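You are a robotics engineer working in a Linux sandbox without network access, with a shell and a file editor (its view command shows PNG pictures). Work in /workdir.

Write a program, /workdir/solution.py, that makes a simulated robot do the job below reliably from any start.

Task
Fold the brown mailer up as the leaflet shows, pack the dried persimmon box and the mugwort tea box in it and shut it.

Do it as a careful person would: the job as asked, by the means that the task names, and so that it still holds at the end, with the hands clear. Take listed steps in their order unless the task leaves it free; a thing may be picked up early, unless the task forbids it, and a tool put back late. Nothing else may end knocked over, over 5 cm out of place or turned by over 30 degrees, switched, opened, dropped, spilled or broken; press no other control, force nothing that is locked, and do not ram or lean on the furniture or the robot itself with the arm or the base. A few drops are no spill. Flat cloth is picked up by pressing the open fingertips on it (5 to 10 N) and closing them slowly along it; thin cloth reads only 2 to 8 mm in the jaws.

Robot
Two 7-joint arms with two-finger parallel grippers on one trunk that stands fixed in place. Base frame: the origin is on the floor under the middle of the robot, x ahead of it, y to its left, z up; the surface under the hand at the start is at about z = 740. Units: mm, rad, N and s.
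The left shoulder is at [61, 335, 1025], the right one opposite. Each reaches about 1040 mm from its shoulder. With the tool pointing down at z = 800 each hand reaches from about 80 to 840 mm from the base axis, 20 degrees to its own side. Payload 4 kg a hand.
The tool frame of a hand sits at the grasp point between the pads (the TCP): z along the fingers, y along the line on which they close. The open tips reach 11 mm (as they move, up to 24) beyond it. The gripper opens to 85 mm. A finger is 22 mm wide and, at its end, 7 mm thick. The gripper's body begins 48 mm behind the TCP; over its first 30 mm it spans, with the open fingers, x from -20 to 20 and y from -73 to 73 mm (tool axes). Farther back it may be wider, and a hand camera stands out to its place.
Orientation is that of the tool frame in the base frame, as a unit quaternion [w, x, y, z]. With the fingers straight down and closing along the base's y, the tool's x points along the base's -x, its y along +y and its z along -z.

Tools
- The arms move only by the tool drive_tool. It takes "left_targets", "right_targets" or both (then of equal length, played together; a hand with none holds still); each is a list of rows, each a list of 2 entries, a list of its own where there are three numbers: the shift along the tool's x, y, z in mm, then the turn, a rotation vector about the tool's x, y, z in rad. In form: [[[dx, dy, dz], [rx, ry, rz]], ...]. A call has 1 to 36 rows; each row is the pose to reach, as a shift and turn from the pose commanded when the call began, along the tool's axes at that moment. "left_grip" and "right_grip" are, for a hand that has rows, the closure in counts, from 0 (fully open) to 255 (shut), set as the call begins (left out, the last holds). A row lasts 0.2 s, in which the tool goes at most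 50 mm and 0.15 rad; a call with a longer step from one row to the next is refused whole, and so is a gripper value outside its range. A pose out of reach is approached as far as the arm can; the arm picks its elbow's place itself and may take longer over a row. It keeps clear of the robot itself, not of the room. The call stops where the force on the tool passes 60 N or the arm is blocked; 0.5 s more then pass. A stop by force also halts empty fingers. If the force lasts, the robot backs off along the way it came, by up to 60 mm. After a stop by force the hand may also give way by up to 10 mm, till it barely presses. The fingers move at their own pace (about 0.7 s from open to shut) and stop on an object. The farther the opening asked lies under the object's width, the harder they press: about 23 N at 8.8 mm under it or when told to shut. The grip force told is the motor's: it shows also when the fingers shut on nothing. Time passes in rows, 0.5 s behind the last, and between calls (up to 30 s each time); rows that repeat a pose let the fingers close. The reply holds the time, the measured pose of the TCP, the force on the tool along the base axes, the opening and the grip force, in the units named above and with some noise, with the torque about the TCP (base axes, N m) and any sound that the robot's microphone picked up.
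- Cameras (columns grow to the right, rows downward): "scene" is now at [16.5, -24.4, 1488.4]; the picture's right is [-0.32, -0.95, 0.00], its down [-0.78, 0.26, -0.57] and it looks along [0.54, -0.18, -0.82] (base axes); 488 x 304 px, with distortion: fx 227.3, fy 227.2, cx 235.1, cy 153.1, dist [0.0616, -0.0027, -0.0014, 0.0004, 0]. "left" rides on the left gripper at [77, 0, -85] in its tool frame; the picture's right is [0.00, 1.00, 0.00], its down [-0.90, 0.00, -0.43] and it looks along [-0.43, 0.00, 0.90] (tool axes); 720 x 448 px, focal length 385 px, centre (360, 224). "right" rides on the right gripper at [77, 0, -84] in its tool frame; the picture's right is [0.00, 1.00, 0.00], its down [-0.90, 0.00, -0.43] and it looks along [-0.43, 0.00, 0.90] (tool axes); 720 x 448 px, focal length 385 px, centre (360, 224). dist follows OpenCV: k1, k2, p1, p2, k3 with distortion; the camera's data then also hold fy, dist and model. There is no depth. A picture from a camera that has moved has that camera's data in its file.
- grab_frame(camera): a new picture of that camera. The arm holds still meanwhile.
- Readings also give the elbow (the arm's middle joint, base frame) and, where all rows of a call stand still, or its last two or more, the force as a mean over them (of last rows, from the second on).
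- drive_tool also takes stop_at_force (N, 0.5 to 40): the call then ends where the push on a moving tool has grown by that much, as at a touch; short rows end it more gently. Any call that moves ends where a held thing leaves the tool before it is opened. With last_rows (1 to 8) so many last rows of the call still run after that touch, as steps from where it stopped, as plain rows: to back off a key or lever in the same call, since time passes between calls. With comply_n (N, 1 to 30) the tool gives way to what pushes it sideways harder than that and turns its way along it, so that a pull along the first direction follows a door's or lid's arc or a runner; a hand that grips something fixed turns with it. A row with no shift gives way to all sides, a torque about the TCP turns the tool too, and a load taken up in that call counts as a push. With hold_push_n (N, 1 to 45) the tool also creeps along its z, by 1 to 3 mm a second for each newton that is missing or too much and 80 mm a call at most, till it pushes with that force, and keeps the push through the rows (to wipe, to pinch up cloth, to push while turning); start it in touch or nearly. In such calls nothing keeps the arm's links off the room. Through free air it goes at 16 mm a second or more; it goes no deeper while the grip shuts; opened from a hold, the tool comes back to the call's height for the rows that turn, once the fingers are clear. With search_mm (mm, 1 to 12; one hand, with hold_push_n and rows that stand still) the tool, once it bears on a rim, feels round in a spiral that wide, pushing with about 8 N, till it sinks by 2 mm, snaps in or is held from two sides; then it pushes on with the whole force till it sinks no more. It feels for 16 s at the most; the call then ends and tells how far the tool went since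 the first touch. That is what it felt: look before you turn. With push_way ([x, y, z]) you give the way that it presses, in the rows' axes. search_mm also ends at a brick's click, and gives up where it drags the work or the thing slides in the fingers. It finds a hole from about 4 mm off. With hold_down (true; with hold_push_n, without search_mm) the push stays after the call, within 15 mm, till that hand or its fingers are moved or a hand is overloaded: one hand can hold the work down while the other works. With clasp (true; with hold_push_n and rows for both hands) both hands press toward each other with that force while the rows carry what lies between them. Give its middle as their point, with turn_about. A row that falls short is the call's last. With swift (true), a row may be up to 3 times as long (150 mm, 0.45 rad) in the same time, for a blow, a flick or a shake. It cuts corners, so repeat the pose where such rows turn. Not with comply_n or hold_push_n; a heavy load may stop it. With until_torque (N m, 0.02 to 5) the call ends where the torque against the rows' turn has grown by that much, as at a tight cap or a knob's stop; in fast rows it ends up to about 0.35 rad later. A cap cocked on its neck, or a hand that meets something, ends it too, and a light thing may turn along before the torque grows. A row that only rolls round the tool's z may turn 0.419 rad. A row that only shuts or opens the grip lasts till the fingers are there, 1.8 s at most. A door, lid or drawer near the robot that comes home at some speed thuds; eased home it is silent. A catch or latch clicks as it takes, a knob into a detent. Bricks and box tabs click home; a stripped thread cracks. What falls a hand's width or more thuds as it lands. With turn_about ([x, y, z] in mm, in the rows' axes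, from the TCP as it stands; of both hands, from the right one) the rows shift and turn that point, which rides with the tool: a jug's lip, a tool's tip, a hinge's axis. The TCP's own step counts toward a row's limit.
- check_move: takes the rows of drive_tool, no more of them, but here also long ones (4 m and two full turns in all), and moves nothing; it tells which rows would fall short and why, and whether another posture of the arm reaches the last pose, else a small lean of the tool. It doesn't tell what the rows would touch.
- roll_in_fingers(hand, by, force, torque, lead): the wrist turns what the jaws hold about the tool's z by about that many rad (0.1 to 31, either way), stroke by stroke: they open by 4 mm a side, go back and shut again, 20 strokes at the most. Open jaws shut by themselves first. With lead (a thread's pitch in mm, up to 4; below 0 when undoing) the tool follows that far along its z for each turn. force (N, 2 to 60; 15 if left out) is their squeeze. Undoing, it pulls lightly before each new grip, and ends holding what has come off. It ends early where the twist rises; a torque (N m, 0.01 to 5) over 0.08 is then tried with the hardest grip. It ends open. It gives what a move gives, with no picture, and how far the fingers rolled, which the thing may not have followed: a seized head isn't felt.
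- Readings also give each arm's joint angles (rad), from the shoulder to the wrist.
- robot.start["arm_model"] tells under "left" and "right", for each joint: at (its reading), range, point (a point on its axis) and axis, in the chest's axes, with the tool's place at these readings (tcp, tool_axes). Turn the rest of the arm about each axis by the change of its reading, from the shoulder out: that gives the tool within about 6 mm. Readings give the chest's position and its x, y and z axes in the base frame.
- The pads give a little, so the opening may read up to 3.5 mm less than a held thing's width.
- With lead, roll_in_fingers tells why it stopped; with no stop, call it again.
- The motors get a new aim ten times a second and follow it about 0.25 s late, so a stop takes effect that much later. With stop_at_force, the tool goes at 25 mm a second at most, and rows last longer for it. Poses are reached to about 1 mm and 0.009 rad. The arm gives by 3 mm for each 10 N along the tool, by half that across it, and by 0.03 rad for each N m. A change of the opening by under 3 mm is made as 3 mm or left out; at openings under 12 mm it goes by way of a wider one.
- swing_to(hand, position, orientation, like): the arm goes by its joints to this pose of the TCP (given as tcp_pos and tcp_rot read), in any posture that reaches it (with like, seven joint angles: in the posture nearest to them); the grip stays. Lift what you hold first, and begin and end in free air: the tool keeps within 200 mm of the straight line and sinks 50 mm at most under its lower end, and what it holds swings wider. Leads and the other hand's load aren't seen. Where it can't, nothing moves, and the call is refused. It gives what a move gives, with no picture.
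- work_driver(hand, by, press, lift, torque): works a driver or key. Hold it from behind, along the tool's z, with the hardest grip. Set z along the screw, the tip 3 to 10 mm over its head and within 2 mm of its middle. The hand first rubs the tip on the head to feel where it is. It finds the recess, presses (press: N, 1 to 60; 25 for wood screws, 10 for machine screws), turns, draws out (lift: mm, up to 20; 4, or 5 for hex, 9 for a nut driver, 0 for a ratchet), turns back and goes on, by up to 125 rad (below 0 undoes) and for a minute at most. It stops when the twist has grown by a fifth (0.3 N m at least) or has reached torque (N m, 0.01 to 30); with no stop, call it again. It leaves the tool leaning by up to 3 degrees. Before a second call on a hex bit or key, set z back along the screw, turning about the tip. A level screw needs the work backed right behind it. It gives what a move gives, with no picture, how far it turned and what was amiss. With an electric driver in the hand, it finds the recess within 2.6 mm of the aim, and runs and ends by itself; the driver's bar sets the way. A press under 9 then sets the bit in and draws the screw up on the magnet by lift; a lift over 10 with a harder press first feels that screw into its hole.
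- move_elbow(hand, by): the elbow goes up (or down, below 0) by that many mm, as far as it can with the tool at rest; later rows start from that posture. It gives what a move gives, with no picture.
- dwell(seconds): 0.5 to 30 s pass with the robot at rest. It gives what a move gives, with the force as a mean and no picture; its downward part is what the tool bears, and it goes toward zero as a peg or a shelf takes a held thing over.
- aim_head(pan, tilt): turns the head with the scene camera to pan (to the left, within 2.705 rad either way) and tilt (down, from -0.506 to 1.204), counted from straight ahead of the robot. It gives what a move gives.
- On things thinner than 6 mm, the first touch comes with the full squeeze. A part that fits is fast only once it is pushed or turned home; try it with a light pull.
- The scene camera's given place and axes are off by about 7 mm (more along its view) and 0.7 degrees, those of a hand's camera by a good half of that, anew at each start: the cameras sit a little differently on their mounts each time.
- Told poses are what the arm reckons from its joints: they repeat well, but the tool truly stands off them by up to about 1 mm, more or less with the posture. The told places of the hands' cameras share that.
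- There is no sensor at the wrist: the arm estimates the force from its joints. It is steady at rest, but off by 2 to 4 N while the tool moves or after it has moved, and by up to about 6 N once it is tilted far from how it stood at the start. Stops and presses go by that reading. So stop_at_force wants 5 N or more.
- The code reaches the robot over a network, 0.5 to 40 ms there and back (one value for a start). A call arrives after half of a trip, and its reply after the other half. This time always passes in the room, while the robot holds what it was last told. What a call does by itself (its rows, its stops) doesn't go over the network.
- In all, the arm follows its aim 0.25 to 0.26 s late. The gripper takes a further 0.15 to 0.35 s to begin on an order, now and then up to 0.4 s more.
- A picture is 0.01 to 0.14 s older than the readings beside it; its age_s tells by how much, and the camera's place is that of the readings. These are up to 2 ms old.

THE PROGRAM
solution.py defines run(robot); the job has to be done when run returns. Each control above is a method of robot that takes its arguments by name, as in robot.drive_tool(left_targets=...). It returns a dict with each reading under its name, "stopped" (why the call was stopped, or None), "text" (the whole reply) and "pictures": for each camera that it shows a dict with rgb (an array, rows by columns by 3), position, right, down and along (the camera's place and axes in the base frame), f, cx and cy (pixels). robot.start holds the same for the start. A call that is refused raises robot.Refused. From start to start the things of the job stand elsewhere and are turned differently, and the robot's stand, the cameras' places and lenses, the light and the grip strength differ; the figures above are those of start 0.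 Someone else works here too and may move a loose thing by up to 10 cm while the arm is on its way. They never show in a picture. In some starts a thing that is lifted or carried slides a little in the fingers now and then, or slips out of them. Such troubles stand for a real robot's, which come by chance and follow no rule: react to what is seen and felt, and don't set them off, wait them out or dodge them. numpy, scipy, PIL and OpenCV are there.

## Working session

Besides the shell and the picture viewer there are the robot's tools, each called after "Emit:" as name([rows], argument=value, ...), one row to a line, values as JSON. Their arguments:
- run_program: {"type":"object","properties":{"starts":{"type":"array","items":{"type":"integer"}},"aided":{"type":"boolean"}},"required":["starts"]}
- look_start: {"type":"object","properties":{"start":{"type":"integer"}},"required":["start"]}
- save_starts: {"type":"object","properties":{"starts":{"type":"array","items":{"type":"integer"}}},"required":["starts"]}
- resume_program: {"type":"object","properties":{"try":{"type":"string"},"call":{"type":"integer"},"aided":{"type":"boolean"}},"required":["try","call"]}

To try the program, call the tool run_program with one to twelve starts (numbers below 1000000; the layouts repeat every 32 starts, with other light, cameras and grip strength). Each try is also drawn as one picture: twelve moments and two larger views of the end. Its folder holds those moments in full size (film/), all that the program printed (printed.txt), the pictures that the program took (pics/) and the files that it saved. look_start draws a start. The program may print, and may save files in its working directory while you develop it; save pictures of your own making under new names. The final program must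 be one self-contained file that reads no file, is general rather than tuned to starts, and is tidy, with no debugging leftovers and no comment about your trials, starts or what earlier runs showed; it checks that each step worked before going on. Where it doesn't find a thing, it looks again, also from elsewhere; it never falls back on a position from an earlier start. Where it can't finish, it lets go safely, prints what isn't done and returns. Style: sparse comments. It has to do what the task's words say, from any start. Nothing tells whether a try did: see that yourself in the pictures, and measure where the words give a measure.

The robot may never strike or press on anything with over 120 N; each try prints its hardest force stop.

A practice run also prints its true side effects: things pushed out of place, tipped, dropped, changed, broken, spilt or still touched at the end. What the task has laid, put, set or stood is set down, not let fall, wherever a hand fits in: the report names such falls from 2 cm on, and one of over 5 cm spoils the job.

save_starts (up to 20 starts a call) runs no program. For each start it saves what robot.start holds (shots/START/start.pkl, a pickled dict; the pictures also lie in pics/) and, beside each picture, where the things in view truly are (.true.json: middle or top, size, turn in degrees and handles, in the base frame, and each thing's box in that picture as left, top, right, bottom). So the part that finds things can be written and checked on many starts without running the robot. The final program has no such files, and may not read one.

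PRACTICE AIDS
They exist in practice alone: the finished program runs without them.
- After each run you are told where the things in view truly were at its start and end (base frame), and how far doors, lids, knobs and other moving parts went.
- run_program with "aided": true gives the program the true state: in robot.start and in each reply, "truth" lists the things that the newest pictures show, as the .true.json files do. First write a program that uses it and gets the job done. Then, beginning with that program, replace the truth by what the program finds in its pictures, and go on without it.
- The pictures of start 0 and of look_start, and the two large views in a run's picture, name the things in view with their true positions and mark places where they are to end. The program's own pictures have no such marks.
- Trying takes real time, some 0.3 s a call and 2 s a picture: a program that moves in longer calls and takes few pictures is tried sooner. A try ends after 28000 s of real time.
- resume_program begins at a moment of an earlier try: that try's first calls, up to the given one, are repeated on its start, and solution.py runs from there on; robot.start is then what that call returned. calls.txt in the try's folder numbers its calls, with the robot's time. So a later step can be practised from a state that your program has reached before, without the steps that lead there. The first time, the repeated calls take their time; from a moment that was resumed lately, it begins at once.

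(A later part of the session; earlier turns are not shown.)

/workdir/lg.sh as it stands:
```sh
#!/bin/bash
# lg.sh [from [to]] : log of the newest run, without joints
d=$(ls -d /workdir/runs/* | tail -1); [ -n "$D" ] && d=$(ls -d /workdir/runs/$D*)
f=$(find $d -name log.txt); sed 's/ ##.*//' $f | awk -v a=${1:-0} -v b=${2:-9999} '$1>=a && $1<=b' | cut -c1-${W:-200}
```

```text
truly, parts that move: brown mailer left inner wall turns from 90 (shut) to 0 (open) degrees: 0 at the start, 0 to 114.2 on the way, 78 at the end; brown mailer left wall top turns from 90 (shut) to 0 (open) degrees: 0 at the start, -0.2 to 99 on the way, 64 at the end; brown mailer left outer wall turns from 90 (shut) to 0 (open) degrees: -0 at the start, -0.1 to 90.4 on the way, 86.4 at the end; brown mailer left front ear turns from 90 (shut) to 0 (open) degrees: -0 at the start, -0 to 153.9 on the way, 89.1 at the end; brown mailer left back ear turns from 90 (shut) to 0 (open) degrees: 0 at the start, -1.2 to 150.7 on the way, 89.1 at the end; brown mailer right front ear turns from 90 (shut) to 0 (open) degrees: -0 at the start, -0 to 157.8 on the way, 91.3 at the end; brown mailer right wall top turns from 90 (shut) to 0 (open) degrees: 0 at the start, 0 to 89.3 on the way, 45.3 at the end; brown mailer right inner wall turns from 90 (shut) to 0 (open) degrees: 0 at the start, 0 to 112 on the way, 70.7 at the end
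253 fold the left wing FAILED the fingers missed the wall
262 fold the left wing NOT DONE
266 fold the left wing FAILED the fingers missed the wall
275 fold the left wing NOT DONE
279 fold the left wing FAILED the fingers missed the wall
288 fold the left wing NOT DONE
292 fold the left wing FAILED the fingers missed the wall
Gave up, since the fingers missed the wall. Not done: fold the left wing; shut the lid; press the lid home

start 38: the program ran to its end; ended at 727 s after 297 calls; force stops 0; side effects: none; picture: runs/056_start38/film.png
truly, at the start (base frame, mm): brown mailer middle [598.0, -187.0, 741.0], turned -99.0 degrees; dried persimmon box middle [730.0, 195.0, 750.0], turned -90.0 degrees; brown mailer inside top [602.0, -187.0, 743.0], turned -99.0 degrees; mugwort tea box middle [730.0, -475.0, 749.0], turned -90.0 degrees; brown mailer right inner wall middle [567.0, -383.0, 741.0], turned to 0.0 degrees (shut 90.0, open 0.0); brown mailer right wall top middle [572.0, -349.0, 741.0], turned to 0.0 degrees (shut 90.0, open 0.0); brown mailer left front ear middle [529.0, -53.0, 741.0], turned to -0.0 degrees (shut 90.0, open 0.0); brown mailer right outer wall middle [578.0, -315.0, 741.0], turned to -0.0 degrees (shut 90.0, open 0.0); brown mailer right front ear middle [491.0, -292.0, 741.0], turned to -0.0 degrees (shut 90.0, open 0.0); brown mailer left inner wall middle [629.0, 10.0, 741.0], turned to 0.0 degrees (shut 90.0, open 0.0); brown mailer left wall top middle [624.0, -24.0, 741.0], turned to 0.0 degrees (shut 90.0, open 0.0); brown mailer right back ear middle [667.0, -320.0, 741.0], turned to 0.0 degrees (shut 90.0, open 0.0); brown mailer left outer wall middle [618.0, -58.0, 741.0], turned to -0.0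 degrees (shut 90.0, open 0.0); brown mailer front wall middle [509.0, -172.0, 741.0], turned to 0.0 degrees (shut 90.0, open 0.0); brown mailer right lid wing middle [759.0, -324.0, 741.0], turned to 0.0 degrees (shut 90.0, open 0.0); brown mailer left back ear middle [705.0, -81.0, 741.0], turned to 0.0 degrees (shut 90.0, open 0.0)
truly, at the end (base frame, mm): brown mailer left wall top middle [568.0, 44.0, 804.0], turned to 91.6 degrees (shut 90.0, open 0.0); brown mailer right wall top middle [575.0, -147.0, 804.0], turned to 91.1 degrees (shut 90.0, open 0.0); brown mailer left outer wall middle [568.0, 47.0, 773.0], turned to 89.6 degrees (shut 90.0, open 0.0); brown mailer right outer wall middle [575.0, -150.0, 773.0], turned to 89.6 degrees (shut 90.0, open 0.0); brown mailer left lid wing middle [568.0, 33.0, 781.0], turned to 95.6 degrees (shut 90.0, open 0.0); brown mailer right lid wing middle [575.0, -136.0, 781.0], turned to 95.1 degrees (shut 90.0, open 0.0); brown mailer left inner wall middle [568.0, 40.0, 773.0], turned to 87.7 degrees (shut 90.0, open 0.0); brown mailer right inner wall middle [575.0, -143.0, 773.0], turned to 88.3 degrees (shut 90.0, open 0.0); brown mailer lid middle [572.0, -51.0, 804.0], turned to 89.7 degrees (shut 90.0, open 0.0); brown mailer tuck flap middle [515.0, -54.0, 775.0], turned to 90.0 degrees (shut 90.0, open 0.0); brown mailer front wall middle [512.0, -54.0, 773.0], turned to 89.4 degrees (shut 90.0, open 0.0); brown mailer back wall middle [630.0, -49.0, 773.0], turned to 90.8 degrees (shut 90.0, open 0.0)
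truly, parts that move: brown mailer right inner wall turns from 90 (shut) to 0 (open) degrees: 0 at the start, 0 to 108.5 on the way, 88.3 at the end; brown mailer right wall top turns from 90 (shut) to 0 (open) degrees: 0 at the start, -0.1 to 98.9 on the way, 91.1 at the end; brown mailer left front ear turns from 90 (shut) to 0 (open) degrees: -0 at the start, -0 to 153.8 on the way, 89.5 at the end; brown mailer right outer wall turns from 90 (shut) to 0 (open) degrees: -0 at the start, -0.1 to 90.4 on the way, 89.6 at the end; brown mailer right front ear turns from 90 (shut) to 0 (open) degrees: -0 at the start, -0 to 156.6 on the way, 89.5 at the end; brown mailer left inner wall turns from 90 (shut) to 0 (open) degrees: 0 at the start, 0 to 109.1 on the way, 87.7 at the end; brown mailer left wall top turns from 90 (shut) to 0 (open) degrees: 0 at the start, 0 to 98.9 on the way, 91.6 at the end; brown mailer right back ear turns from 90 (shut) to 0 (open) degrees: 0 at the start, -1 to 154 on the way, 89.5 at the end
The mailer is folded up, packed and shut.

start 39: the program ran to its end; ended at 685 s after 255 calls; force stops 0; side effects: none; picture: runs/056_start39/film.png
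truly, at the start (base frame, mm): brown mailer middle [552.0, 25.0, 741.0], turned -105.0 degrees; dried persimmon box middle [680.0, 295.0, 750.0], turned -90.0 degrees; brown mailer inside top [556.0, 24.0, 743.0], turned -105.0 degrees; mugwort tea box middle [680.0, -375.0, 749.0], turned -90.0 degrees; brown mailer right inner wall middle [501.0, -168.0, 741.0], turned to 0.0 degrees (shut 90.0, open 0.0); brown mailer right wall top middle [510.0, -135.0, 741.0], turned to 0.0 degrees (shut 90.0, open 0.0); brown mailer right outer wall middle [519.0, -101.0, 741.0], turned to -0.0 degrees (shut 90.0, open 0.0); brown mailer right back ear middle [607.0, -115.0, 741.0], turned to 0.0 degrees (shut 90.0, open 0.0); brown mailer right front ear middle [435.0, -69.0, 741.0], turned to -0.0 degrees (shut 90.0, open 0.0); brown mailer right lid wing middle [698.0, -128.0, 741.0], turned to 0.0 degrees (shut 90.0, open 0.0); brown mailer back wall middle [640.0, 1.0, 741.0], turned to -0.0 degrees (shut 90.0, open 0.0); brown mailer front wall middle [465.0, 48.0, 741.0], turned to 0.0 degrees (shut 90.0, open 0.0); brown mailer lid middle [726.0, -21.0, 741.0], turned to -0.0 degrees (shut 90.0, open 0.0)
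truly, at the end (base frame, mm): brown mailer middle [573.0, -261.0, 800.0], turned 19.0 degrees; dried persimmon box middle [680.0, 295.0, 750.0], turned -90.0 degrees; brown mailer inside top [572.0, -259.0, 796.0], turned 19.0 degrees; mugwort tea box middle [681.0, -376.0, 749.0], turned -90.0 degrees; brown mailer front wall middle [566.0, -242.0, 868.0], turned to 79.3 degrees (shut 90.0, open 0.0); brown mailer left front ear middle [472.0, -266.0, 843.0], turned to 86.2 degrees (shut 90.0, open 0.0); brown mailer left outer wall middle [452.0, -277.0, 803.0], turned to 49.5 degrees (shut 90.0, open 0.0); brown mailer right front ear middle [655.0, -204.0, 843.0], turned to 87.0 degrees (shut 90.0, open 0.0); brown mailer left wall top middle [425.0, -258.0, 807.0], turned to 54.5 degrees (shut 90.0, open 0.0); brown mailer left inner wall middle [450.0, -237.0, 809.0], turned to 59.9 degrees (shut 90.0, open 0.0); brown mailer left back ear middle [468.0, -256.0, 768.0], turned to 85.7 degrees (shut 90.0, open 0.0); brown mailer right outer wall middle [675.0, -200.0, 804.0], turned to 53.2 degrees (shut 90.0, open 0.0); brown mailer tuck flap middle [503.0, -58.0, 742.0], turned to 0.5 degrees (shut 90.0, open 0.0); brown mailer back wall middle [560.0, -223.0, 742.0], turned to 81.5 degrees (shut 90.0, open 0.0); brown mailer right inner wall middle [651.0, -166.0, 810.0], turned to 64.7 degrees (shut 90.0, open 0.0); brown mailer right back ear middle [651.0, -194.0, 768.0], turned to 87.3 degrees (shut 90.0, open 0.0)
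truly, parts that move: brown mailer right inner wall turns from 90 (shut) to 0 (open) degrees: 0 at the start, 0 to 110.7 on the way, 64.7 at the end; brown mailer right wall top turns from 90 (shut) to 0 (open) degrees: 0 at the start, -0.2 to 85.5 on the way, 46.8 at the end; brown mailer right outer wall turns from 90 (shut) to 0 (open) degrees: -0 at the start, -0.1 to 92.1 on the way, 53.2 at the end; brown mailer right back ear turns from 90 (shut) to 0 (open) degrees: 0 at the start, -0.2 to 155.1 on the way, 87.3 at the end; brown mailer right front ear turns from 90 (shut) to 0 (open) degrees: -0 at the start, -0 to 157.2 on the way, 87 at the end; brown mailer right lid wing turns from 90 (shut) to 0 (open) degrees: 0 at the start, -9.8 to 71.7 on the way, 2.3 at the end; brown mailer back wall turns from 90 (shut) to 0 (open) degrees: -0 at the start, -0 to 134.1 on the way, 81.5 at the end; brown mailer front wall turns from 90 (shut) to 0 (open) degrees: 0 at the start, 0 to 132.8 on the way, 79.3 at the end
140 lock the left wall FAILED the inner wall does not go home
194 lock the right wall NOT DONE
212 lock the right wall CHECK FAILED the mailer is nowhere to be seen
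231 lock the right wall CHECK FAILED the mailer cannot be made out
249 lock the right wall CHECK FAILED the mailer cannot be made out
Gave up, since the mailer cannot be made out. Not done: lock the right wall; pack the dried persimmon box; pack the mugwort tea box; fold the tuck flap; fold the right wing; fold the left wing; shut the lid; press the lid home

start 40: the program ran to its end; ended at 743 s after 303 calls; force stops 0; side effects: none; picture: runs/056_start40/film.png
truly, at the start (base frame, mm): brown mailer middle [622.0, -70.0, 741.0], turned -85.0 degrees; dried persimmon box middle [680.0, 295.0, 750.0], turned -90.0 degrees; brown mailer inside top [626.0, -69.0, 743.0], turned -85.0 degrees; mugwort tea box middle [680.0, -375.0, 749.0], turned -90.0 degrees; brown mailer left inner wall middle [605.0, 129.0, 741.0], turned to 0.0 degrees (shut 90.0, open 0.0); brown mailer left wall top middle [608.0, 95.0, 741.0], turned to 0.0 degrees (shut 90.0, open 0.0); brown mailer left front ear middle [523.0, 43.0, 741.0], turned to -0.0 degrees (shut 90.0, open 0.0); brown mailer left outer wall middle [611.0, 60.0, 741.0], turned to -0.0 degrees (shut 90.0, open 0.0); brown mailer left back ear middle [700.0, 59.0, 741.0], turned to 0.0 degrees (shut 90.0, open 0.0); brown mailer front wall middle [532.0, -77.0, 741.0], turned to 0.0 degrees (shut 90.0, open 0.0); brown mailer right front ear middle [543.0, -198.0, 741.0], turned to -0.0 degrees (shut 90.0, open 0.0); brown mailer right inner wall middle [639.0, -268.0, 741.0], turned to 0.0 degrees (shut 90.0, open 0.0); brown mailer right wall top middle [636.0, -234.0, 741.0], turned to 0.0 degrees (shut 90.0, open 0.0); brown mailer back wall middle [712.0, -62.0, 741.0], turned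 to -0.0 degrees (shut 90.0, open 0.0); brown mailer right outer wall middle [633.0, -199.0, 741.0], turned to -0.0 degrees (shut 90.0, open 0.0); brown mailer left lid wing middle [792.0, 56.0, 741.0], turned to 0.0 degrees (shut 90.0, open 0.0)
truly, at the end (base frame, mm): brown mailer middle [522.0, -2.0, 741.0], turned -86.0 degrees; brown mailer left wall top middle [515.0, 93.0, 804.0], turned to 91.4 degrees (shut 90.0, open 0.0); brown mailer right wall top middle [529.0, -97.0, 804.0], turned to 92.6 degrees (shut 90.0, open 0.0); brown mailer left outer wall middle [515.0, 96.0, 773.0], turned to 89.6 degrees (shut 90.0, open 0.0); brown mailer right outer wall middle [529.0, -100.0, 773.0], turned to 89.6 degrees (shut 90.0, open 0.0); brown mailer left lid wing middle [516.0, 83.0, 780.0], turned to 94.5 degrees (shut 90.0, open 0.0); brown mailer right lid wing middle [528.0, -87.0, 780.0], turned to 94.4 degrees (shut 90.0, open 0.0); brown mailer left inner wall middle [515.0, 89.0, 773.0], turned to 88.0 degrees (shut 90.0, open 0.0); brown mailer right inner wall middle [528.0, -93.0, 773.0], turned to 86.7 degrees (shut 90.0, open 0.0); brown mailer lid middle [522.0, -2.0, 803.0], turned to 90.3 degrees (shut 90.0, open 0.0); brown mailer tuck flap middle [466.0, -6.0, 774.0], turned to 89.3 degrees (shut 90.0, open 0.0); brown mailer front wall middle [463.0, -6.0, 773.0], turned to 89.4 degrees (shut 90.0, open 0.0); brown mailer back wall middle [580.0, 2.0, 773.0], turned to 90.8 degrees (shut 90.0, open 0.0)
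truly, parts that move: brown mailer left inner wall turns from 90 (shut) to 0 (open) degrees: 0 at the start, 0 to 109.8 on the way, 88 at the end; brown mailer left wall top turns from 90 (shut) to 0 (open) degrees: 0 at the start, 0 to 99 on the way, 91.4 at the end; brown mailer left front ear turns from 90 (shut) to 0 (open) degrees: -0 at the start, -0 to 153.2 on the way, 89.5 at the end; brown mailer left outer wall turns from 90 (shut) to 0 (open) degrees: -0 at the start, -0.1 to 90.4 on the way, 89.6 at the end; brown mailer left back ear turns from 90 (shut) to 0 (open) degrees: 0 at the start, -2.4 to 154.4 on the way, 89.5 at the end; brown mailer front wall turns from 90 (shut) to 0 (open) degrees: 0 at the start, 0 to 130.4 on the way, 89.4 at the end; brown mailer right front ear turns from 90 (shut) to 0 (open) degrees: -0 at the start, -0 to 156.4 on the way, 89.5 at the end; brown mailer right inner wall turns from 90 (shut) to 0 (open) degrees: 0 at the start, 0 to 108.1 on the way, 86.7 at the end
The mailer is folded up, packed and shut.

start 41: the program ran to its end; ended at 824 s after 334 calls; force stops 0; side effects: none; picture: runs/056_start41/film.png
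truly, at the start (base frame, mm): brown mailer middle [579.0, -48.0, 741.0], turned -100.0 degrees; dried persimmon box middle [648.0, 324.0, 750.0], turned -92.0 degrees; brown mailer inside top [582.0, -48.0, 743.0], turned -100.0 degrees; mugwort tea box middle [680.0, -375.0, 749.0], turned -90.0 degrees; brown mailer right inner wall middle [544.0, -244.0, 741.0], turned to 0.0 degrees (shut 90.0, open 0.0); brown mailer right wall top middle [550.0, -210.0, 741.0], turned to 0.0 degrees (shut 90.0, open 0.0); brown mailer right outer wall middle [556.0, -176.0, 741.0], turned to -0.0 degrees (shut 90.0, open 0.0); brown mailer right back ear middle [645.0, -183.0, 741.0], turned to 0.0 degrees (shut 90.0, open 0.0); brown mailer right front ear middle [470.0, -151.0, 741.0], turned to -0.0 degrees (shut 90.0, open 0.0); brown mailer left front ear middle [512.0, 87.0, 741.0], turned to -0.0 degrees (shut 90.0, open 0.0); brown mailer left inner wall middle [613.0, 148.0, 741.0], turned to 0.0 degrees (shut 90.0, open 0.0); brown mailer right lid wing middle [737.0, -188.0, 741.0], turned to 0.0 degrees (shut 90.0, open 0.0); brown mailer left wall top middle [607.0, 115.0, 741.0], turned to 0.0 degrees (shut 90.0, open 0.0); brown mailer left outer wall middle [601.0, 80.0, 741.0], turned to -0.0 degrees (shut 90.0, open 0.0); brown mailer back wall middle [668.0, -63.0, 741.0], turned to -0.0 degrees (shut 90.0, open 0.0); brown mailer front wall middle [490.0, -32.0, 741.0], turned to 0.0 degrees (shut 90.0, open 0.0)
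truly, at the end (base frame, mm): brown mailer middle [521.0, -3.0, 741.0], turned -86.0 degrees; brown mailer left wall top middle [515.0, 92.0, 804.0], turned to 91.4 degrees (shut 90.0, open 0.0); brown mailer right wall top middle [528.0, -98.0, 804.0], turned to 91.9 degrees (shut 90.0, open 0.0); brown mailer left outer wall middle [515.0, 95.0, 773.0], turned to 89.6 degrees (shut 90.0, open 0.0); brown mailer left lid wing middle [516.0, 82.0, 781.0], turned to 94.4 degrees (shut 90.0, open 0.0); brown mailer right outer wall middle [528.0, -101.0, 773.0], turned to 89.6 degrees (shut 90.0, open 0.0); brown mailer left inner wall middle [515.0, 88.0, 773.0], turned to 87.9 degrees (shut 90.0, open 0.0); brown mailer right lid wing middle [527.0, -88.0, 780.0], turned to 94.0 degrees (shut 90.0, open 0.0); brown mailer right inner wall middle [527.0, -94.0, 773.0], turned to 87.5 degrees (shut 90.0, open 0.0); brown mailer lid middle [522.0, -3.0, 804.0], turned to 89.8 degrees (shut 90.0, open 0.0); brown mailer tuck flap middle [465.0, -7.0, 775.0], turned to 89.8 degrees (shut 90.0, open 0.0); brown mailer front wall middle [462.0, -7.0, 773.0], turned to 89.4 degrees (shut 90.0, open 0.0); brown mailer back wall middle [580.0, 1.0, 773.0], turned to 90.8 degrees (shut 90.0, open 0.0)
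truly, parts that move: brown mailer right inner wall turns from 90 (shut) to 0 (open) degrees: 0 at the start, 0 to 109.6 on the way, 87.5 at the end; brown mailer right wall top turns from 90 (shut) to 0 (open) degrees: 0 at the start, 0 to 99 on the way, 91.9 at the end; brown mailer right outer wall turns from 90 (shut) to 0 (open) degrees: -0 at the start, -0.1 to 90.4 on the way, 89.6 at the end; brown mailer right back ear turns from 90 (shut) to 0 (open) degrees: 0 at the start, -0.2 to 155.7 on the way, 89.5 at the end; brown mailer right front ear turns from 90 (shut) to 0 (open) degrees: -0 at the start, -0 to 156.2 on the way, 89.5 at the end; brown mailer left front ear turns from 90 (shut) to 0 (open) degrees: -0 at the start, -0 to 154.4 on the way, 89.5 at the end; brown mailer left inner wall turns from 90 (shut) to 0 (open) degrees: 0 at the start, 0 to 109.9 on the way, 87.9 at the end; brown mailer right lid wing turns from 90 (shut) to 0 (open) degrees: 0 at the start, -27 to 164.8 on the way, 94 at the end
167 raise the right wall NOT DONE
178 raise the right wall NOT DONE
The mailer is folded up, packed and shut.

start 42: the program ran to its end; ended at 724 s after 292 calls; force stops 0; side effects: none; picture: runs/056_start42/film.png
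truly, at the start (base frame, mm): brown mailer middle [559.0, -22.0, 741.0], turned -74.0 degrees; dried persimmon box middle [647.0, 331.0, 750.0], turned -82.0 degrees; brown mailer inside top [563.0, -20.0, 743.0], turned -74.0 degrees; mugwort tea box middle [676.0, -372.0, 749.0], turned -86.0 degrees; brown mailer left wall top middle [515.0, 137.0, 741.0], turned to 0.0 degrees (shut 90.0, open 0.0); brown mailer left inner wall middle [505.0, 170.0, 741.0], turned to 0.0 degrees (shut 90.0, open 0.0); brown mailer left outer wall middle [524.0, 104.0, 741.0], turned to -0.0 degrees (shut 90.0, open 0.0); brown mailer left back ear middle [612.0, 119.0, 741.0], turned to 0.0 degrees (shut 90.0, open 0.0); brown mailer left front ear middle [441.0, 71.0, 741.0], turned to -0.0 degrees (shut 90.0, open 0.0); brown mailer left lid wing middle [703.0, 133.0, 741.0], turned to 0.0 degrees (shut 90.0, open 0.0); brown mailer back wall middle [646.0, 3.0, 741.0], turned to -0.0 degrees (shut 90.0, open 0.0); brown mailer right front ear middle [506.0, -162.0, 741.0], turned to -0.0 degrees (shut 90.0, open 0.0); brown mailer front wall middle [472.0, -46.0, 741.0], turned to 0.0 degrees (shut 90.0, open 0.0); brown mailer right inner wall middle [613.0, -213.0, 741.0], turned to 0.0 degrees (shut 90.0, open 0.0); brown mailer right wall top middle [604.0, -180.0, 741.0], turned to 0.0 degrees (shut 90.0, open 0.0); brown mailer right outer wall middle [594.0, -147.0, 741.0], turned to -0.0 degrees (shut 90.0, open 0.0)
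truly, at the end (base frame, mm): brown mailer left wall top middle [523.0, 90.0, 804.0], turned to 92.2 degrees (shut 90.0, open 0.0); brown mailer right wall top middle [521.0, -100.0, 804.0], turned to 90.8 degrees (shut 90.0, open 0.0); brown mailer left outer wall middle [523.0, 94.0, 773.0], turned to 89.6 degrees (shut 90.0, open 0.0); brown mailer left lid wing middle [523.0, 80.0, 781.0], turned to 95.5 degrees (shut 90.0, open 0.0); brown mailer right outer wall middle [521.0, -103.0, 773.0], turned to 89.6 degrees (shut 90.0, open 0.0); brown mailer right lid wing middle [521.0, -90.0, 781.0], turned to 94.1 degrees (shut 90.0, open 0.0); brown mailer left inner wall middle [523.0, 87.0, 773.0], turned to 87.2 degrees (shut 90.0, open 0.0); brown mailer right inner wall middle [521.0, -96.0, 773.0], turned to 88.5 degrees (shut 90.0, open 0.0); brown mailer lid middle [523.0, -5.0, 804.0], turned to 89.7 degrees (shut 90.0, open 0.0); brown mailer tuck flap middle [466.0, -4.0, 775.0], turned to 89.9 degrees (shut 90.0, open 0.0); brown mailer front wall middle [463.0, -4.0, 773.0], turned to 89.4 degrees (shut 90.0, open 0.0); brown mailer back wall middle [581.0, -5.0, 773.0], turned to 90.8 degrees (shut 90.0, open 0.0)
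truly, parts that move: brown mailer left wall top turns from 90 (shut) to 0 (open) degrees: 0 at the start, 0 to 99 on the way, 92.2 at the end; brown mailer left inner wall turns from 90 (shut) to 0 (open) degrees: 0 at the start, 0 to 108.6 on the way, 87.2 at the end; brown mailer left outer wall turns from 90 (shut) to 0 (open) degrees: -0 at the start, -0.1 to 90.5 on the way, 89.6 at the end; brown mailer left back ear turns from 90 (shut) to 0 (open) degrees: 0 at the start, -2.4 to 153.1 on the way, 89.5 at the end; brown mailer left front ear turns from 90 (shut) to 0 (open) degrees: -0 at the start, -0 to 153 on the way, 89.5 at the end; brown mailer left lid wing turns from 90 (shut) to 0 (open) degrees: 0 at the start, -1.1 to 165.5 on the way, 95.5 at the end; brown mailer back wall turns from 90 (shut) to 0 (open) degrees: -0 at the start, -0 to 135.5 on the way, 90.8 at the end; brown mailer right front ear turns from 90 (shut) to 0 (open) degrees: -0 at the start, -0 to 157.2 on the way, 89.5 at the end
The mailer is folded up, packed and shut.

start 43: the program ran to its end; ended at 779 s after 313 calls; force stops 0; side effects: none; picture: runs/056_start43/film.png
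truly, at the start (base frame, mm): brown mailer middle [606.0, -101.0, 741.0], turned -72.0 degrees; dried persimmon box middle [730.0, 245.0, 750.0], turned -90.0 degrees; brown mailer inside top [610.0, -100.0, 743.0], turned -72.0 degrees; mugwort tea box middle [730.0, -425.0, 749.0], turned -90.0 degrees; brown mailer left inner wall middle [546.0, 89.0, 741.0], turned to 0.0 degrees (shut 90.0, open 0.0); brown mailer left wall top middle [557.0, 56.0, 741.0], turned to 0.0 degrees (shut 90.0, open 0.0); brown mailer right front ear middle [558.0, -244.0, 741.0], turned to -0.0 degrees (shut 90.0, open 0.0); brown mailer left outer wall middle [567.0, 23.0, 741.0], turned to -0.0 degrees (shut 90.0, open 0.0); brown mailer front wall middle [520.0, -128.0, 741.0], turned to 0.0 degrees (shut 90.0, open 0.0); brown mailer left front ear middle [485.0, -13.0, 741.0], turned to -0.0 degrees (shut 90.0, open 0.0); brown mailer left back ear middle [655.0, 41.0, 741.0], turned to 0.0 degrees (shut 90.0, open 0.0); brown mailer right outer wall middle [646.0, -225.0, 741.0], turned to -0.0 degrees (shut 90.0, open 0.0); brown mailer right wall top middle [656.0, -258.0, 741.0], turned to 0.0 degrees (shut 90.0, open 0.0); brown mailer right inner wall middle [667.0, -291.0, 741.0], turned to 0.0 degrees (shut 90.0, open 0.0); brown mailer left lid wing middle [745.0, 59.0, 741.0], turned to 0.0 degrees (shut 90.0, open 0.0); brown mailer right back ear middle [728.0, -190.0, 741.0], turned to 0.0 degrees (shut 90.0, open 0.0)
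truly, at the end (base frame, mm): brown mailer left wall top middle [555.0, 80.0, 804.0], turned to 91.7 degrees (shut 90.0, open 0.0); brown mailer right wall top middle [563.0, -110.0, 805.0], turned to 89.8 degrees (shut 90.0, open 0.0); brown mailer left outer wall middle [555.0, 83.0, 773.0], turned to 89.6 degrees (shut 90.0, open 0.0); brown mailer left lid wing middle [555.0, 70.0, 781.0], turned to 95.4 degrees (shut 90.0, open 0.0); brown mailer right outer wall middle [564.0, -114.0, 773.0], turned to 89.6 degrees (shut 90.0, open 0.0); brown mailer left inner wall middle [555.0, 76.0, 773.0], turned to 87.6 degrees (shut 90.0, open 0.0); brown mailer right lid wing middle [563.0, -101.0, 781.0], turned to 93.9 degrees (shut 90.0, open 0.0); brown mailer right inner wall middle [563.0, -106.0, 774.0], turned to 89.5 degrees (shut 90.0, open 0.0); brown mailer lid middle [560.0, -15.0, 804.0], turned to 89.7 degrees (shut 90.0, open 0.0); brown mailer tuck flap middle [503.0, -18.0, 775.0], turned to 89.9 degrees (shut 90.0, open 0.0); brown mailer front wall middle [500.0, -18.0, 773.0], turned to 89.4 degrees (shut 90.0, open 0.0); brown mailer back wall middle [618.0, -13.0, 773.0], turned to 90.8 degrees (shut 90.0, open 0.0)
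truly, parts that move: brown mailer left inner wall turns from 90 (shut) to 0 (open) degrees: 0 at the start, 0 to 108.9 on the way, 87.6 at the end; brown mailer left wall top turns from 90 (shut) to 0 (open) degrees: 0 at the start, -0.1 to 99.4 on the way, 91.7 at the end; brown mailer right front ear turns from 90 (shut) to 0 (open) degrees: -0 at the start, -0 to 157.6 on the way, 89.5 at the end; brown mailer left outer wall turns from 90 (shut) to 0 (open) degrees: -0 at the start, -0.1 to 90.5 on the way, 89.6 at the end; brown mailer front wall turns from 90 (shut) to 0 (open) degrees: 0 at the start, 0 to 131.3 on the way, 89.4 at the end; brown mailer left front ear turns from 90 (shut) to 0 (open) degrees: -0 at the start, -0 to 154.2 on the way, 89.5 at the end; brown mailer left back ear turns from 90 (shut) to 0 (open) degrees: 0 at the start, -1.2 to 157.4 on the way, 89.5 at the end; brown mailer right outer wall turns from 90 (shut) to 0 (open) degrees: -0 at the start, -0 to 90.4 on the way, 89.6 at the end
269 shut the lid FAILED a pose is out of reach
277 shut the lid NOT DONE
The mailer is folded up, packed and shut.

start 45: the program ran to its end; ended at 813 s after 320 calls; force stops 0; side effects: none; picture: runs/056_start45/film.png
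truly, at the start (base frame, mm): brown mailer middle [582.0, -52.0, 741.0], turned -91.0 degrees; dried persimmon box middle [680.0, 295.0, 750.0], turned -90.0 degrees; brown mailer inside top [586.0, -52.0, 743.0], turned -91.0 degrees; mugwort tea box middle [677.0, -338.0, 749.0], turned -88.0 degrees; brown mailer right inner wall middle [578.0, -252.0, 741.0], turned to 0.0 degrees (shut 90.0, open 0.0); brown mailer right wall top middle [579.0, -217.0, 741.0], turned to 0.0 degrees (shut 90.0, open 0.0); brown mailer right front ear middle [490.0, -172.0, 741.0], turned to -0.0 degrees (shut 90.0, open 0.0); brown mailer right outer wall middle [579.0, -182.0, 741.0], turned to -0.0 degrees (shut 90.0, open 0.0); brown mailer right back ear middle [669.0, -175.0, 741.0], turned to 0.0 degrees (shut 90.0, open 0.0); brown mailer left front ear middle [495.0, 70.0, 741.0], turned to -0.0 degrees (shut 90.0, open 0.0); brown mailer front wall middle [491.0, -51.0, 741.0], turned to 0.0 degrees (shut 90.0, open 0.0); brown mailer left wall top middle [585.0, 112.0, 741.0], turned to 0.0 degrees (shut 90.0, open 0.0); brown mailer left inner wall middle [585.0, 147.0, 741.0], turned to 0.0 degrees (shut 90.0, open 0.0); brown mailer left outer wall middle [584.0, 78.0, 741.0], turned to -0.0 degrees (shut 90.0, open 0.0); brown mailer right lid wing middle [760.0, -166.0, 741.0], turned to 0.0 degrees (shut 90.0, open 0.0); brown mailer back wall middle [672.0, -54.0, 741.0], turned to -0.0 degrees (shut 90.0, open 0.0)
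truly, at the end (base frame, mm): brown mailer middle [555.0, -3.0, 741.0], turned -83.0 degrees; dried persimmon box middle [561.0, 1.0, 753.0], turned -85.0 degrees; brown mailer inside top [559.0, -2.0, 743.0], turned -83.0 degrees; mugwort tea box middle [561.0, -3.0, 772.0], turned -81.0 degrees; brown mailer left lid wing middle [629.0, 117.0, 859.0], turned to 0.1 degrees (shut 90.0, open 0.0); brown mailer right wall top middle [572.0, -140.0, 793.0], turned to 50.7 degrees (shut 90.0, open 0.0); brown mailer right lid wing middle [631.0, -80.0, 865.0], turned to 92.9 degrees (shut 90.0, open 0.0); brown mailer right inner wall middle [568.0, -109.0, 804.0], turned to 64.6 degrees (shut 90.0, open 0.0); brown mailer left wall top middle [538.0, 133.0, 793.0], turned to 56.9 degrees (shut 90.0, open 0.0); brown mailer right outer wall middle [570.0, -121.0, 766.0], turned to 50.2 degrees (shut 90.0, open 0.0); brown mailer left inner wall middle [542.0, 104.0, 808.0], turned to 51.4 degrees (shut 90.0, open 0.0); brown mailer right back ear middle [607.0, -91.0, 777.0], turned to 91.2 degrees (shut 90.0, open 0.0); brown mailer right front ear middle [525.0, -100.0, 778.0], turned to 94.5 degrees (shut 90.0, open 0.0); brown mailer left outer wall middle [540.0, 115.0, 766.0], turned to 50.4 degrees (shut 90.0, open 0.0); brown mailer left back ear middle [584.0, 98.0, 777.0], turned to 86.7 degrees (shut 90.0, open 0.0); brown mailer tuck flap middle [631.0, 7.0, 926.0], turned to 78.4 degrees (shut 90.0, open 0.0)
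truly, parts that move: brown mailer right inner wall turns from 90 (shut) to 0 (open) degrees: 0 at the start, 0 to 112.1 on the way, 64.6 at the end; brown mailer right wall top turns from 90 (shut) to 0 (open) degrees: 0 at the start, 0 to 91.3 on the way, 50.7 at the end; brown mailer right front ear turns from 90 (shut) to 0 (open) degrees: -0 at the start, -0 to 158.3 on the way, 94.5 at the end; brown mailer right outer wall turns from 90 (shut) to 0 (open) degrees: -0 at the start, -0.1 to 91.8 on the way, 50.2 at the end; brown mailer right back ear turns from 90 (shut) to 0 (open) degrees: 0 at the start, -0.1 to 155.9 on the way, 91.2 at the end; brown mailer left front ear turns from 90 (shut) to 0 (open) degrees: -0 at the start, -0 to 152 on the way, 87.4 at the end; brown mailer front wall turns from 90 (shut) to 0 (open) degrees: 0 at the start, 0 to 130.5 on the way, 74.5 at the end; brown mailer left wall top turns from 90 (shut) to 0 (open) degrees: 0 at the start, -0.1 to 98.8 on the way, 56.9 at the end
146 lock the left wall FAILED the inner wall does not go home
272 fold the left wing FAILED the fingers missed the wall
282 fold the left wing NOT DONE
286 fold the left wing FAILED the fingers missed the wall
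295 fold the left wing NOT DONE
299 fold the left wing FAILED the fingers missed the wall
309 fold the left wing NOT DONE
314 fold the left wing FAILED the fingers missed the wall
Gave up, since the fingers missed the wall. Not done: fold the left wing; shut the lid; press the lid home

start 46: the program ran to its end; ended at 741 s after 306 calls; force stops 0; side effects: none; picture: runs/056_start46/film.png
truly, at the start (base frame, mm): brown mailer middle [610.0, -60.0, 741.0], turned -93.0 degrees; dried persimmon box middle [730.0, 345.0, 750.0], turned -90.0 degrees; brown mailer inside top [614.0, -61.0, 743.0], turned -93.0 degrees; mugwort tea box middle [730.0, -325.0, 749.0], turned -90.0 degrees; brown mailer left inner wall middle [622.0, 139.0, 741.0], turned to 0.0 degrees (shut 90.0, open 0.0); brown mailer left front ear middle [528.0, 66.0, 741.0], turned to -0.0 degrees (shut 90.0, open 0.0); brown mailer left wall top middle [620.0, 104.0, 741.0], turned to 0.0 degrees (shut 90.0, open 0.0); brown mailer left outer wall middle [618.0, 69.0, 741.0], turned to -0.0 degrees (shut 90.0, open 0.0); brown mailer left back ear middle [706.0, 55.0, 741.0], turned to 0.0 degrees (shut 90.0, open 0.0); brown mailer front wall middle [520.0, -55.0, 741.0], turned to 0.0 degrees (shut 90.0, open 0.0)
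truly, at the end (base frame, mm): brown mailer middle [572.0, -3.0, 741.0], turned -87.0 degrees; brown mailer left wall top middle [567.0, 95.0, 806.0], turned to 72.4 degrees (shut 90.0, open 0.0); brown mailer right wall top middle [577.0, -98.0, 804.0], turned to 91.4 degrees (shut 90.0, open 0.0); brown mailer left outer wall middle [567.0, 97.0, 773.0], turned to 87.8 degrees (shut 90.0, open 0.0); brown mailer right outer wall middle [577.0, -101.0, 773.0], turned to 89.6 degrees (shut 90.0, open 0.0); brown mailer right lid wing middle [577.0, -88.0, 779.0], turned to 94.3 degrees (shut 90.0, open 0.0); brown mailer right inner wall middle [577.0, -94.0, 773.0], turned to 87.9 degrees (shut 90.0, open 0.0); brown mailer left inner wall middle [568.0, 76.0, 780.0], turned to 79.9 degrees (shut 90.0, open 0.0); brown mailer lid middle [572.0, -3.0, 802.0], turned to 91.2 degrees (shut 90.0, open 0.0); brown mailer front wall middle [512.0, -6.0, 773.0], turned to 87.9 degrees (shut 90.0, open 0.0); brown mailer tuck flap middle [516.0, -6.0, 772.0], turned to 88.3 degrees (shut 90.0, open 0.0); brown mailer back wall middle [630.0, 1.0, 773.0], turned to 91.1 degrees (shut 90.0, open 0.0)
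truly, parts that move: brown mailer left inner wall turns from 90 (shut) to 0 (open) degrees: 0 at the start, 0 to 112.6 on the way, 79.9 at the end; brown mailer left front ear turns from 90 (shut) to 0 (open) degrees: -0 at the start, -0 to 155.4 on the way, 89.4 at the end; brown mailer left wall top turns from 90 (shut) to 0 (open) degrees: 0 at the start, -0.1 to 98.4 on the way, 72.4 at the end; brown mailer left outer wall turns from 90 (shut) to 0 (open) degrees: -0 at the start, -0.1 to 90.5 on the way, 87.8 at the end; brown mailer left back ear turns from 90 (shut) to 0 (open) degrees: 0 at the start, -0.2 to 150.6 on the way, 89.4 at the end; brown mailer front wall turns from 90 (shut) to 0 (open) degrees: 0 at the start, 0 to 131.4 on the way, 87.9 at the end; brown mailer right inner wall turns from 90 (shut) to 0 (open) degrees: 0 at the start, 0 to 108.8 on the way, 87.9 at the end; brown mailer right wall top turns from 90 (shut) to 0 (open) degrees: 0 at the start, 0 to 94.1 on the way, 91.4 at the end
The mailer is folded up, packed and shut.

start 48: the program ran to its end; ended at 799 s after 321 calls; force stops 0; side effects: none; picture: runs/056_start48/film.png
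truly, at the start (base frame, mm): brown mailer middle [595.0, -4.0, 741.0], turned -111.0 degrees; dried persimmon box middle [725.0, 271.0, 750.0], turned -90.0 degrees; brown mailer inside top [599.0, -5.0, 743.0], turned -111.0 degrees; mugwort tea box middle [730.0, -375.0, 749.0], turned -90.0 degrees; brown mailer left front ear middle [555.0, 141.0, 741.0], turned to -0.0 degrees (shut 90.0, open 0.0); brown mailer right inner wall middle [524.0, -190.0, 741.0], turned to 0.0 degrees (shut 90.0, open 0.0); brown mailer right wall top middle [536.0, -158.0, 741.0], turned to 0.0 degrees (shut 90.0, open 0.0); brown mailer right outer wall middle [549.0, -125.0, 741.0], turned to -0.0 degrees (shut 90.0, open 0.0); brown mailer left wall top middle [654.0, 150.0, 741.0], turned to 0.0 degrees (shut 90.0, open 0.0); brown mailer left inner wall middle [666.0, 183.0, 741.0], turned to 0.0 degrees (shut 90.0, open 0.0); brown mailer left outer wall middle [641.0, 118.0, 741.0], turned to -0.0 degrees (shut 90.0, open 0.0); brown mailer right front ear middle [468.0, -85.0, 741.0], turned to -0.0 degrees (shut 90.0, open 0.0); brown mailer right back ear middle [635.0, -149.0, 741.0], turned to 0.0 degrees (shut 90.0, open 0.0); brown mailer front wall middle [511.0, 29.0, 741.0], turned to 0.0 degrees (shut 90.0, open 0.0); brown mailer right lid wing middle [724.0, -171.0, 741.0], turned to 0.0 degrees (shut 90.0, open 0.0); brown mailer left back ear middle [721.0, 78.0, 741.0], turned to 0.0 degrees (shut 90.0, open 0.0)
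truly, at the end (base frame, mm): brown mailer middle [563.0, -2.0, 741.0], turned -87.0 degrees; brown mailer left wall top middle [557.0, 93.0, 804.0], turned to 91.4 degrees (shut 90.0, open 0.0); brown mailer right wall top middle [568.0, -97.0, 804.0], turned to 91.5 degrees (shut 90.0, open 0.0); brown mailer left outer wall middle [557.0, 97.0, 773.0], turned to 89.6 degrees (shut 90.0, open 0.0); brown mailer right outer wall middle [568.0, -100.0, 773.0], turned to 89.6 degrees (shut 90.0, open 0.0); brown mailer left lid wing middle [558.0, 83.0, 780.0], turned to 94.7 degrees (shut 90.0, open 0.0); brown mailer right lid wing middle [568.0, -87.0, 779.0], turned to 93.9 degrees (shut 90.0, open 0.0); brown mailer left inner wall middle [557.0, 90.0, 773.0], turned to 87.9 degrees (shut 90.0, open 0.0); brown mailer right inner wall middle [568.0, -93.0, 773.0], turned to 87.9 degrees (shut 90.0, open 0.0); brown mailer lid middle [563.0, -2.0, 803.0], turned to 90.7 degrees (shut 90.0, open 0.0); brown mailer tuck flap middle [506.0, -5.0, 773.0], turned to 88.9 degrees (shut 90.0, open 0.0); brown mailer front wall middle [503.0, -5.0, 773.0], turned to 89.4 degrees (shut 90.0, open 0.0); brown mailer back wall middle [621.0, 2.0, 773.0], turned to 90.9 degrees (shut 90.0, open 0.0)
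truly, parts that move: brown mailer left front ear turns from 90 (shut) to 0 (open) degrees: -0 at the start, -0 to 153.5 on the way, 89.5 at the end; brown mailer right inner wall turns from 90 (shut) to 0 (open) degrees: 0 at the start, 0 to 108.1 on the way, 87.9 at the end; brown mailer right wall top turns from 90 (shut) to 0 (open) degrees: 0 at the start, -0.2 to 98.9 on the way, 91.5 at the end; brown mailer right outer wall turns from 90 (shut) to 0 (open) degrees: -0 at the start, -0.1 to 90.4 on the way, 89.6 at the end; brown mailer left wall top turns from 90 (shut) to 0 (open) degrees: 0 at the start, -0.1 to 99.2 on the way, 91.4 at the end; brown mailer left inner wall turns from 90 (shut) to 0 (open) degrees: 0 at the start, 0 to 110 on the way, 87.9 at the end; brown mailer left outer wall turns from 90 (shut) to 0 (open) degrees: -0 at the start, -0.1 to 90.4 on the way, 89.6 at the end; brown mailer right front ear turns from 90 (shut) to 0 (open) degrees: -0 at the start, -0 to 156.7 on the way, 89.5 at the end
276 shut the lid FAILED a pose is out of reach
285 shut the lid NOT DONE
The mailer is folded up, packed and shut.
```

```bash
cd /workdir; ls; ls src dev tmp | head -100; wc -l src/*.py; cat mk.sh; cat lq.sh
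```

```text
dev
lg.sh
lq.sh
mk.sh
pics
run1.py
run2.py
run3.py
run4.py
run5.py
runs
shots
solution.py
src
start0
tmp
dev:
hooks.py

src:
a_core.py
b_model.py
c_sight.py
core0.py
dev0.py
kin0.py
m_job.py

tmp:
a.png
b.png
c53.pkl
cal_049_start12.pkl
cal_049_start25.pkl
cal_049_start3.pkl
cal_049_start5.pkl
data.py
fore.py
g.py
geo.py
geom.py
hooks_aided.py
jj.py
k.py
lib0.py
m.npy
m1.txt
m2.txt
mock.py
mv.py
p1.py
p2.py
p3.py
p4.py
p5.py
rect.py
sc0.png
sc1.png
sp.py
sp2.py
sp3.py
src_aided
sum.py
t1.py
v1.py
v10.py
v11.py
v2.py
v3.py
v4.py
v5.py
v6.py
v7.py
v8.py
v9.py
  211 src/a_core.py
   66 src/b_model.py
  261 src/c_sight.py
   80 src/core0.py
   32 src/dev0.py
   31 src/kin0.py
  597 src/m_job.py
 1278 total
#!/bin/bash
# mk.sh [TRY CALL] [< extra.py] : dev build
cd /workdir; cat src/[a-z]_*.py dev/hooks.py > solution.py
if [ -n "$1" ]; then echo "BASE=$2" >> solution.py
python3 - "$(ls runs/$1*/s$(printf %03d $2).pkl)" >> solution.py <<'P'
import sys,base64,zlib
print("STATE=pickle.loads(zlib.decompress(base64.b64decode(%r)))"%base64.b64encode(zlib.compress(open(sys.argv[1],'rb').read())))
P
fi
[ -t 0 ] || cat >> solution.py
#!/bin/bash
W=300 ./lg.sh "$@" | grep -v taken | sed -E "s/ (${X:-[lr]lw|tf})=[^ ]*//g; s/ l=-1 / /; s/ t[0-9.]+ / /; s/, 74[12]\]/]/; s/stopped in row/STOP/; s/; the comm.*//" | cut -c1-230
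```

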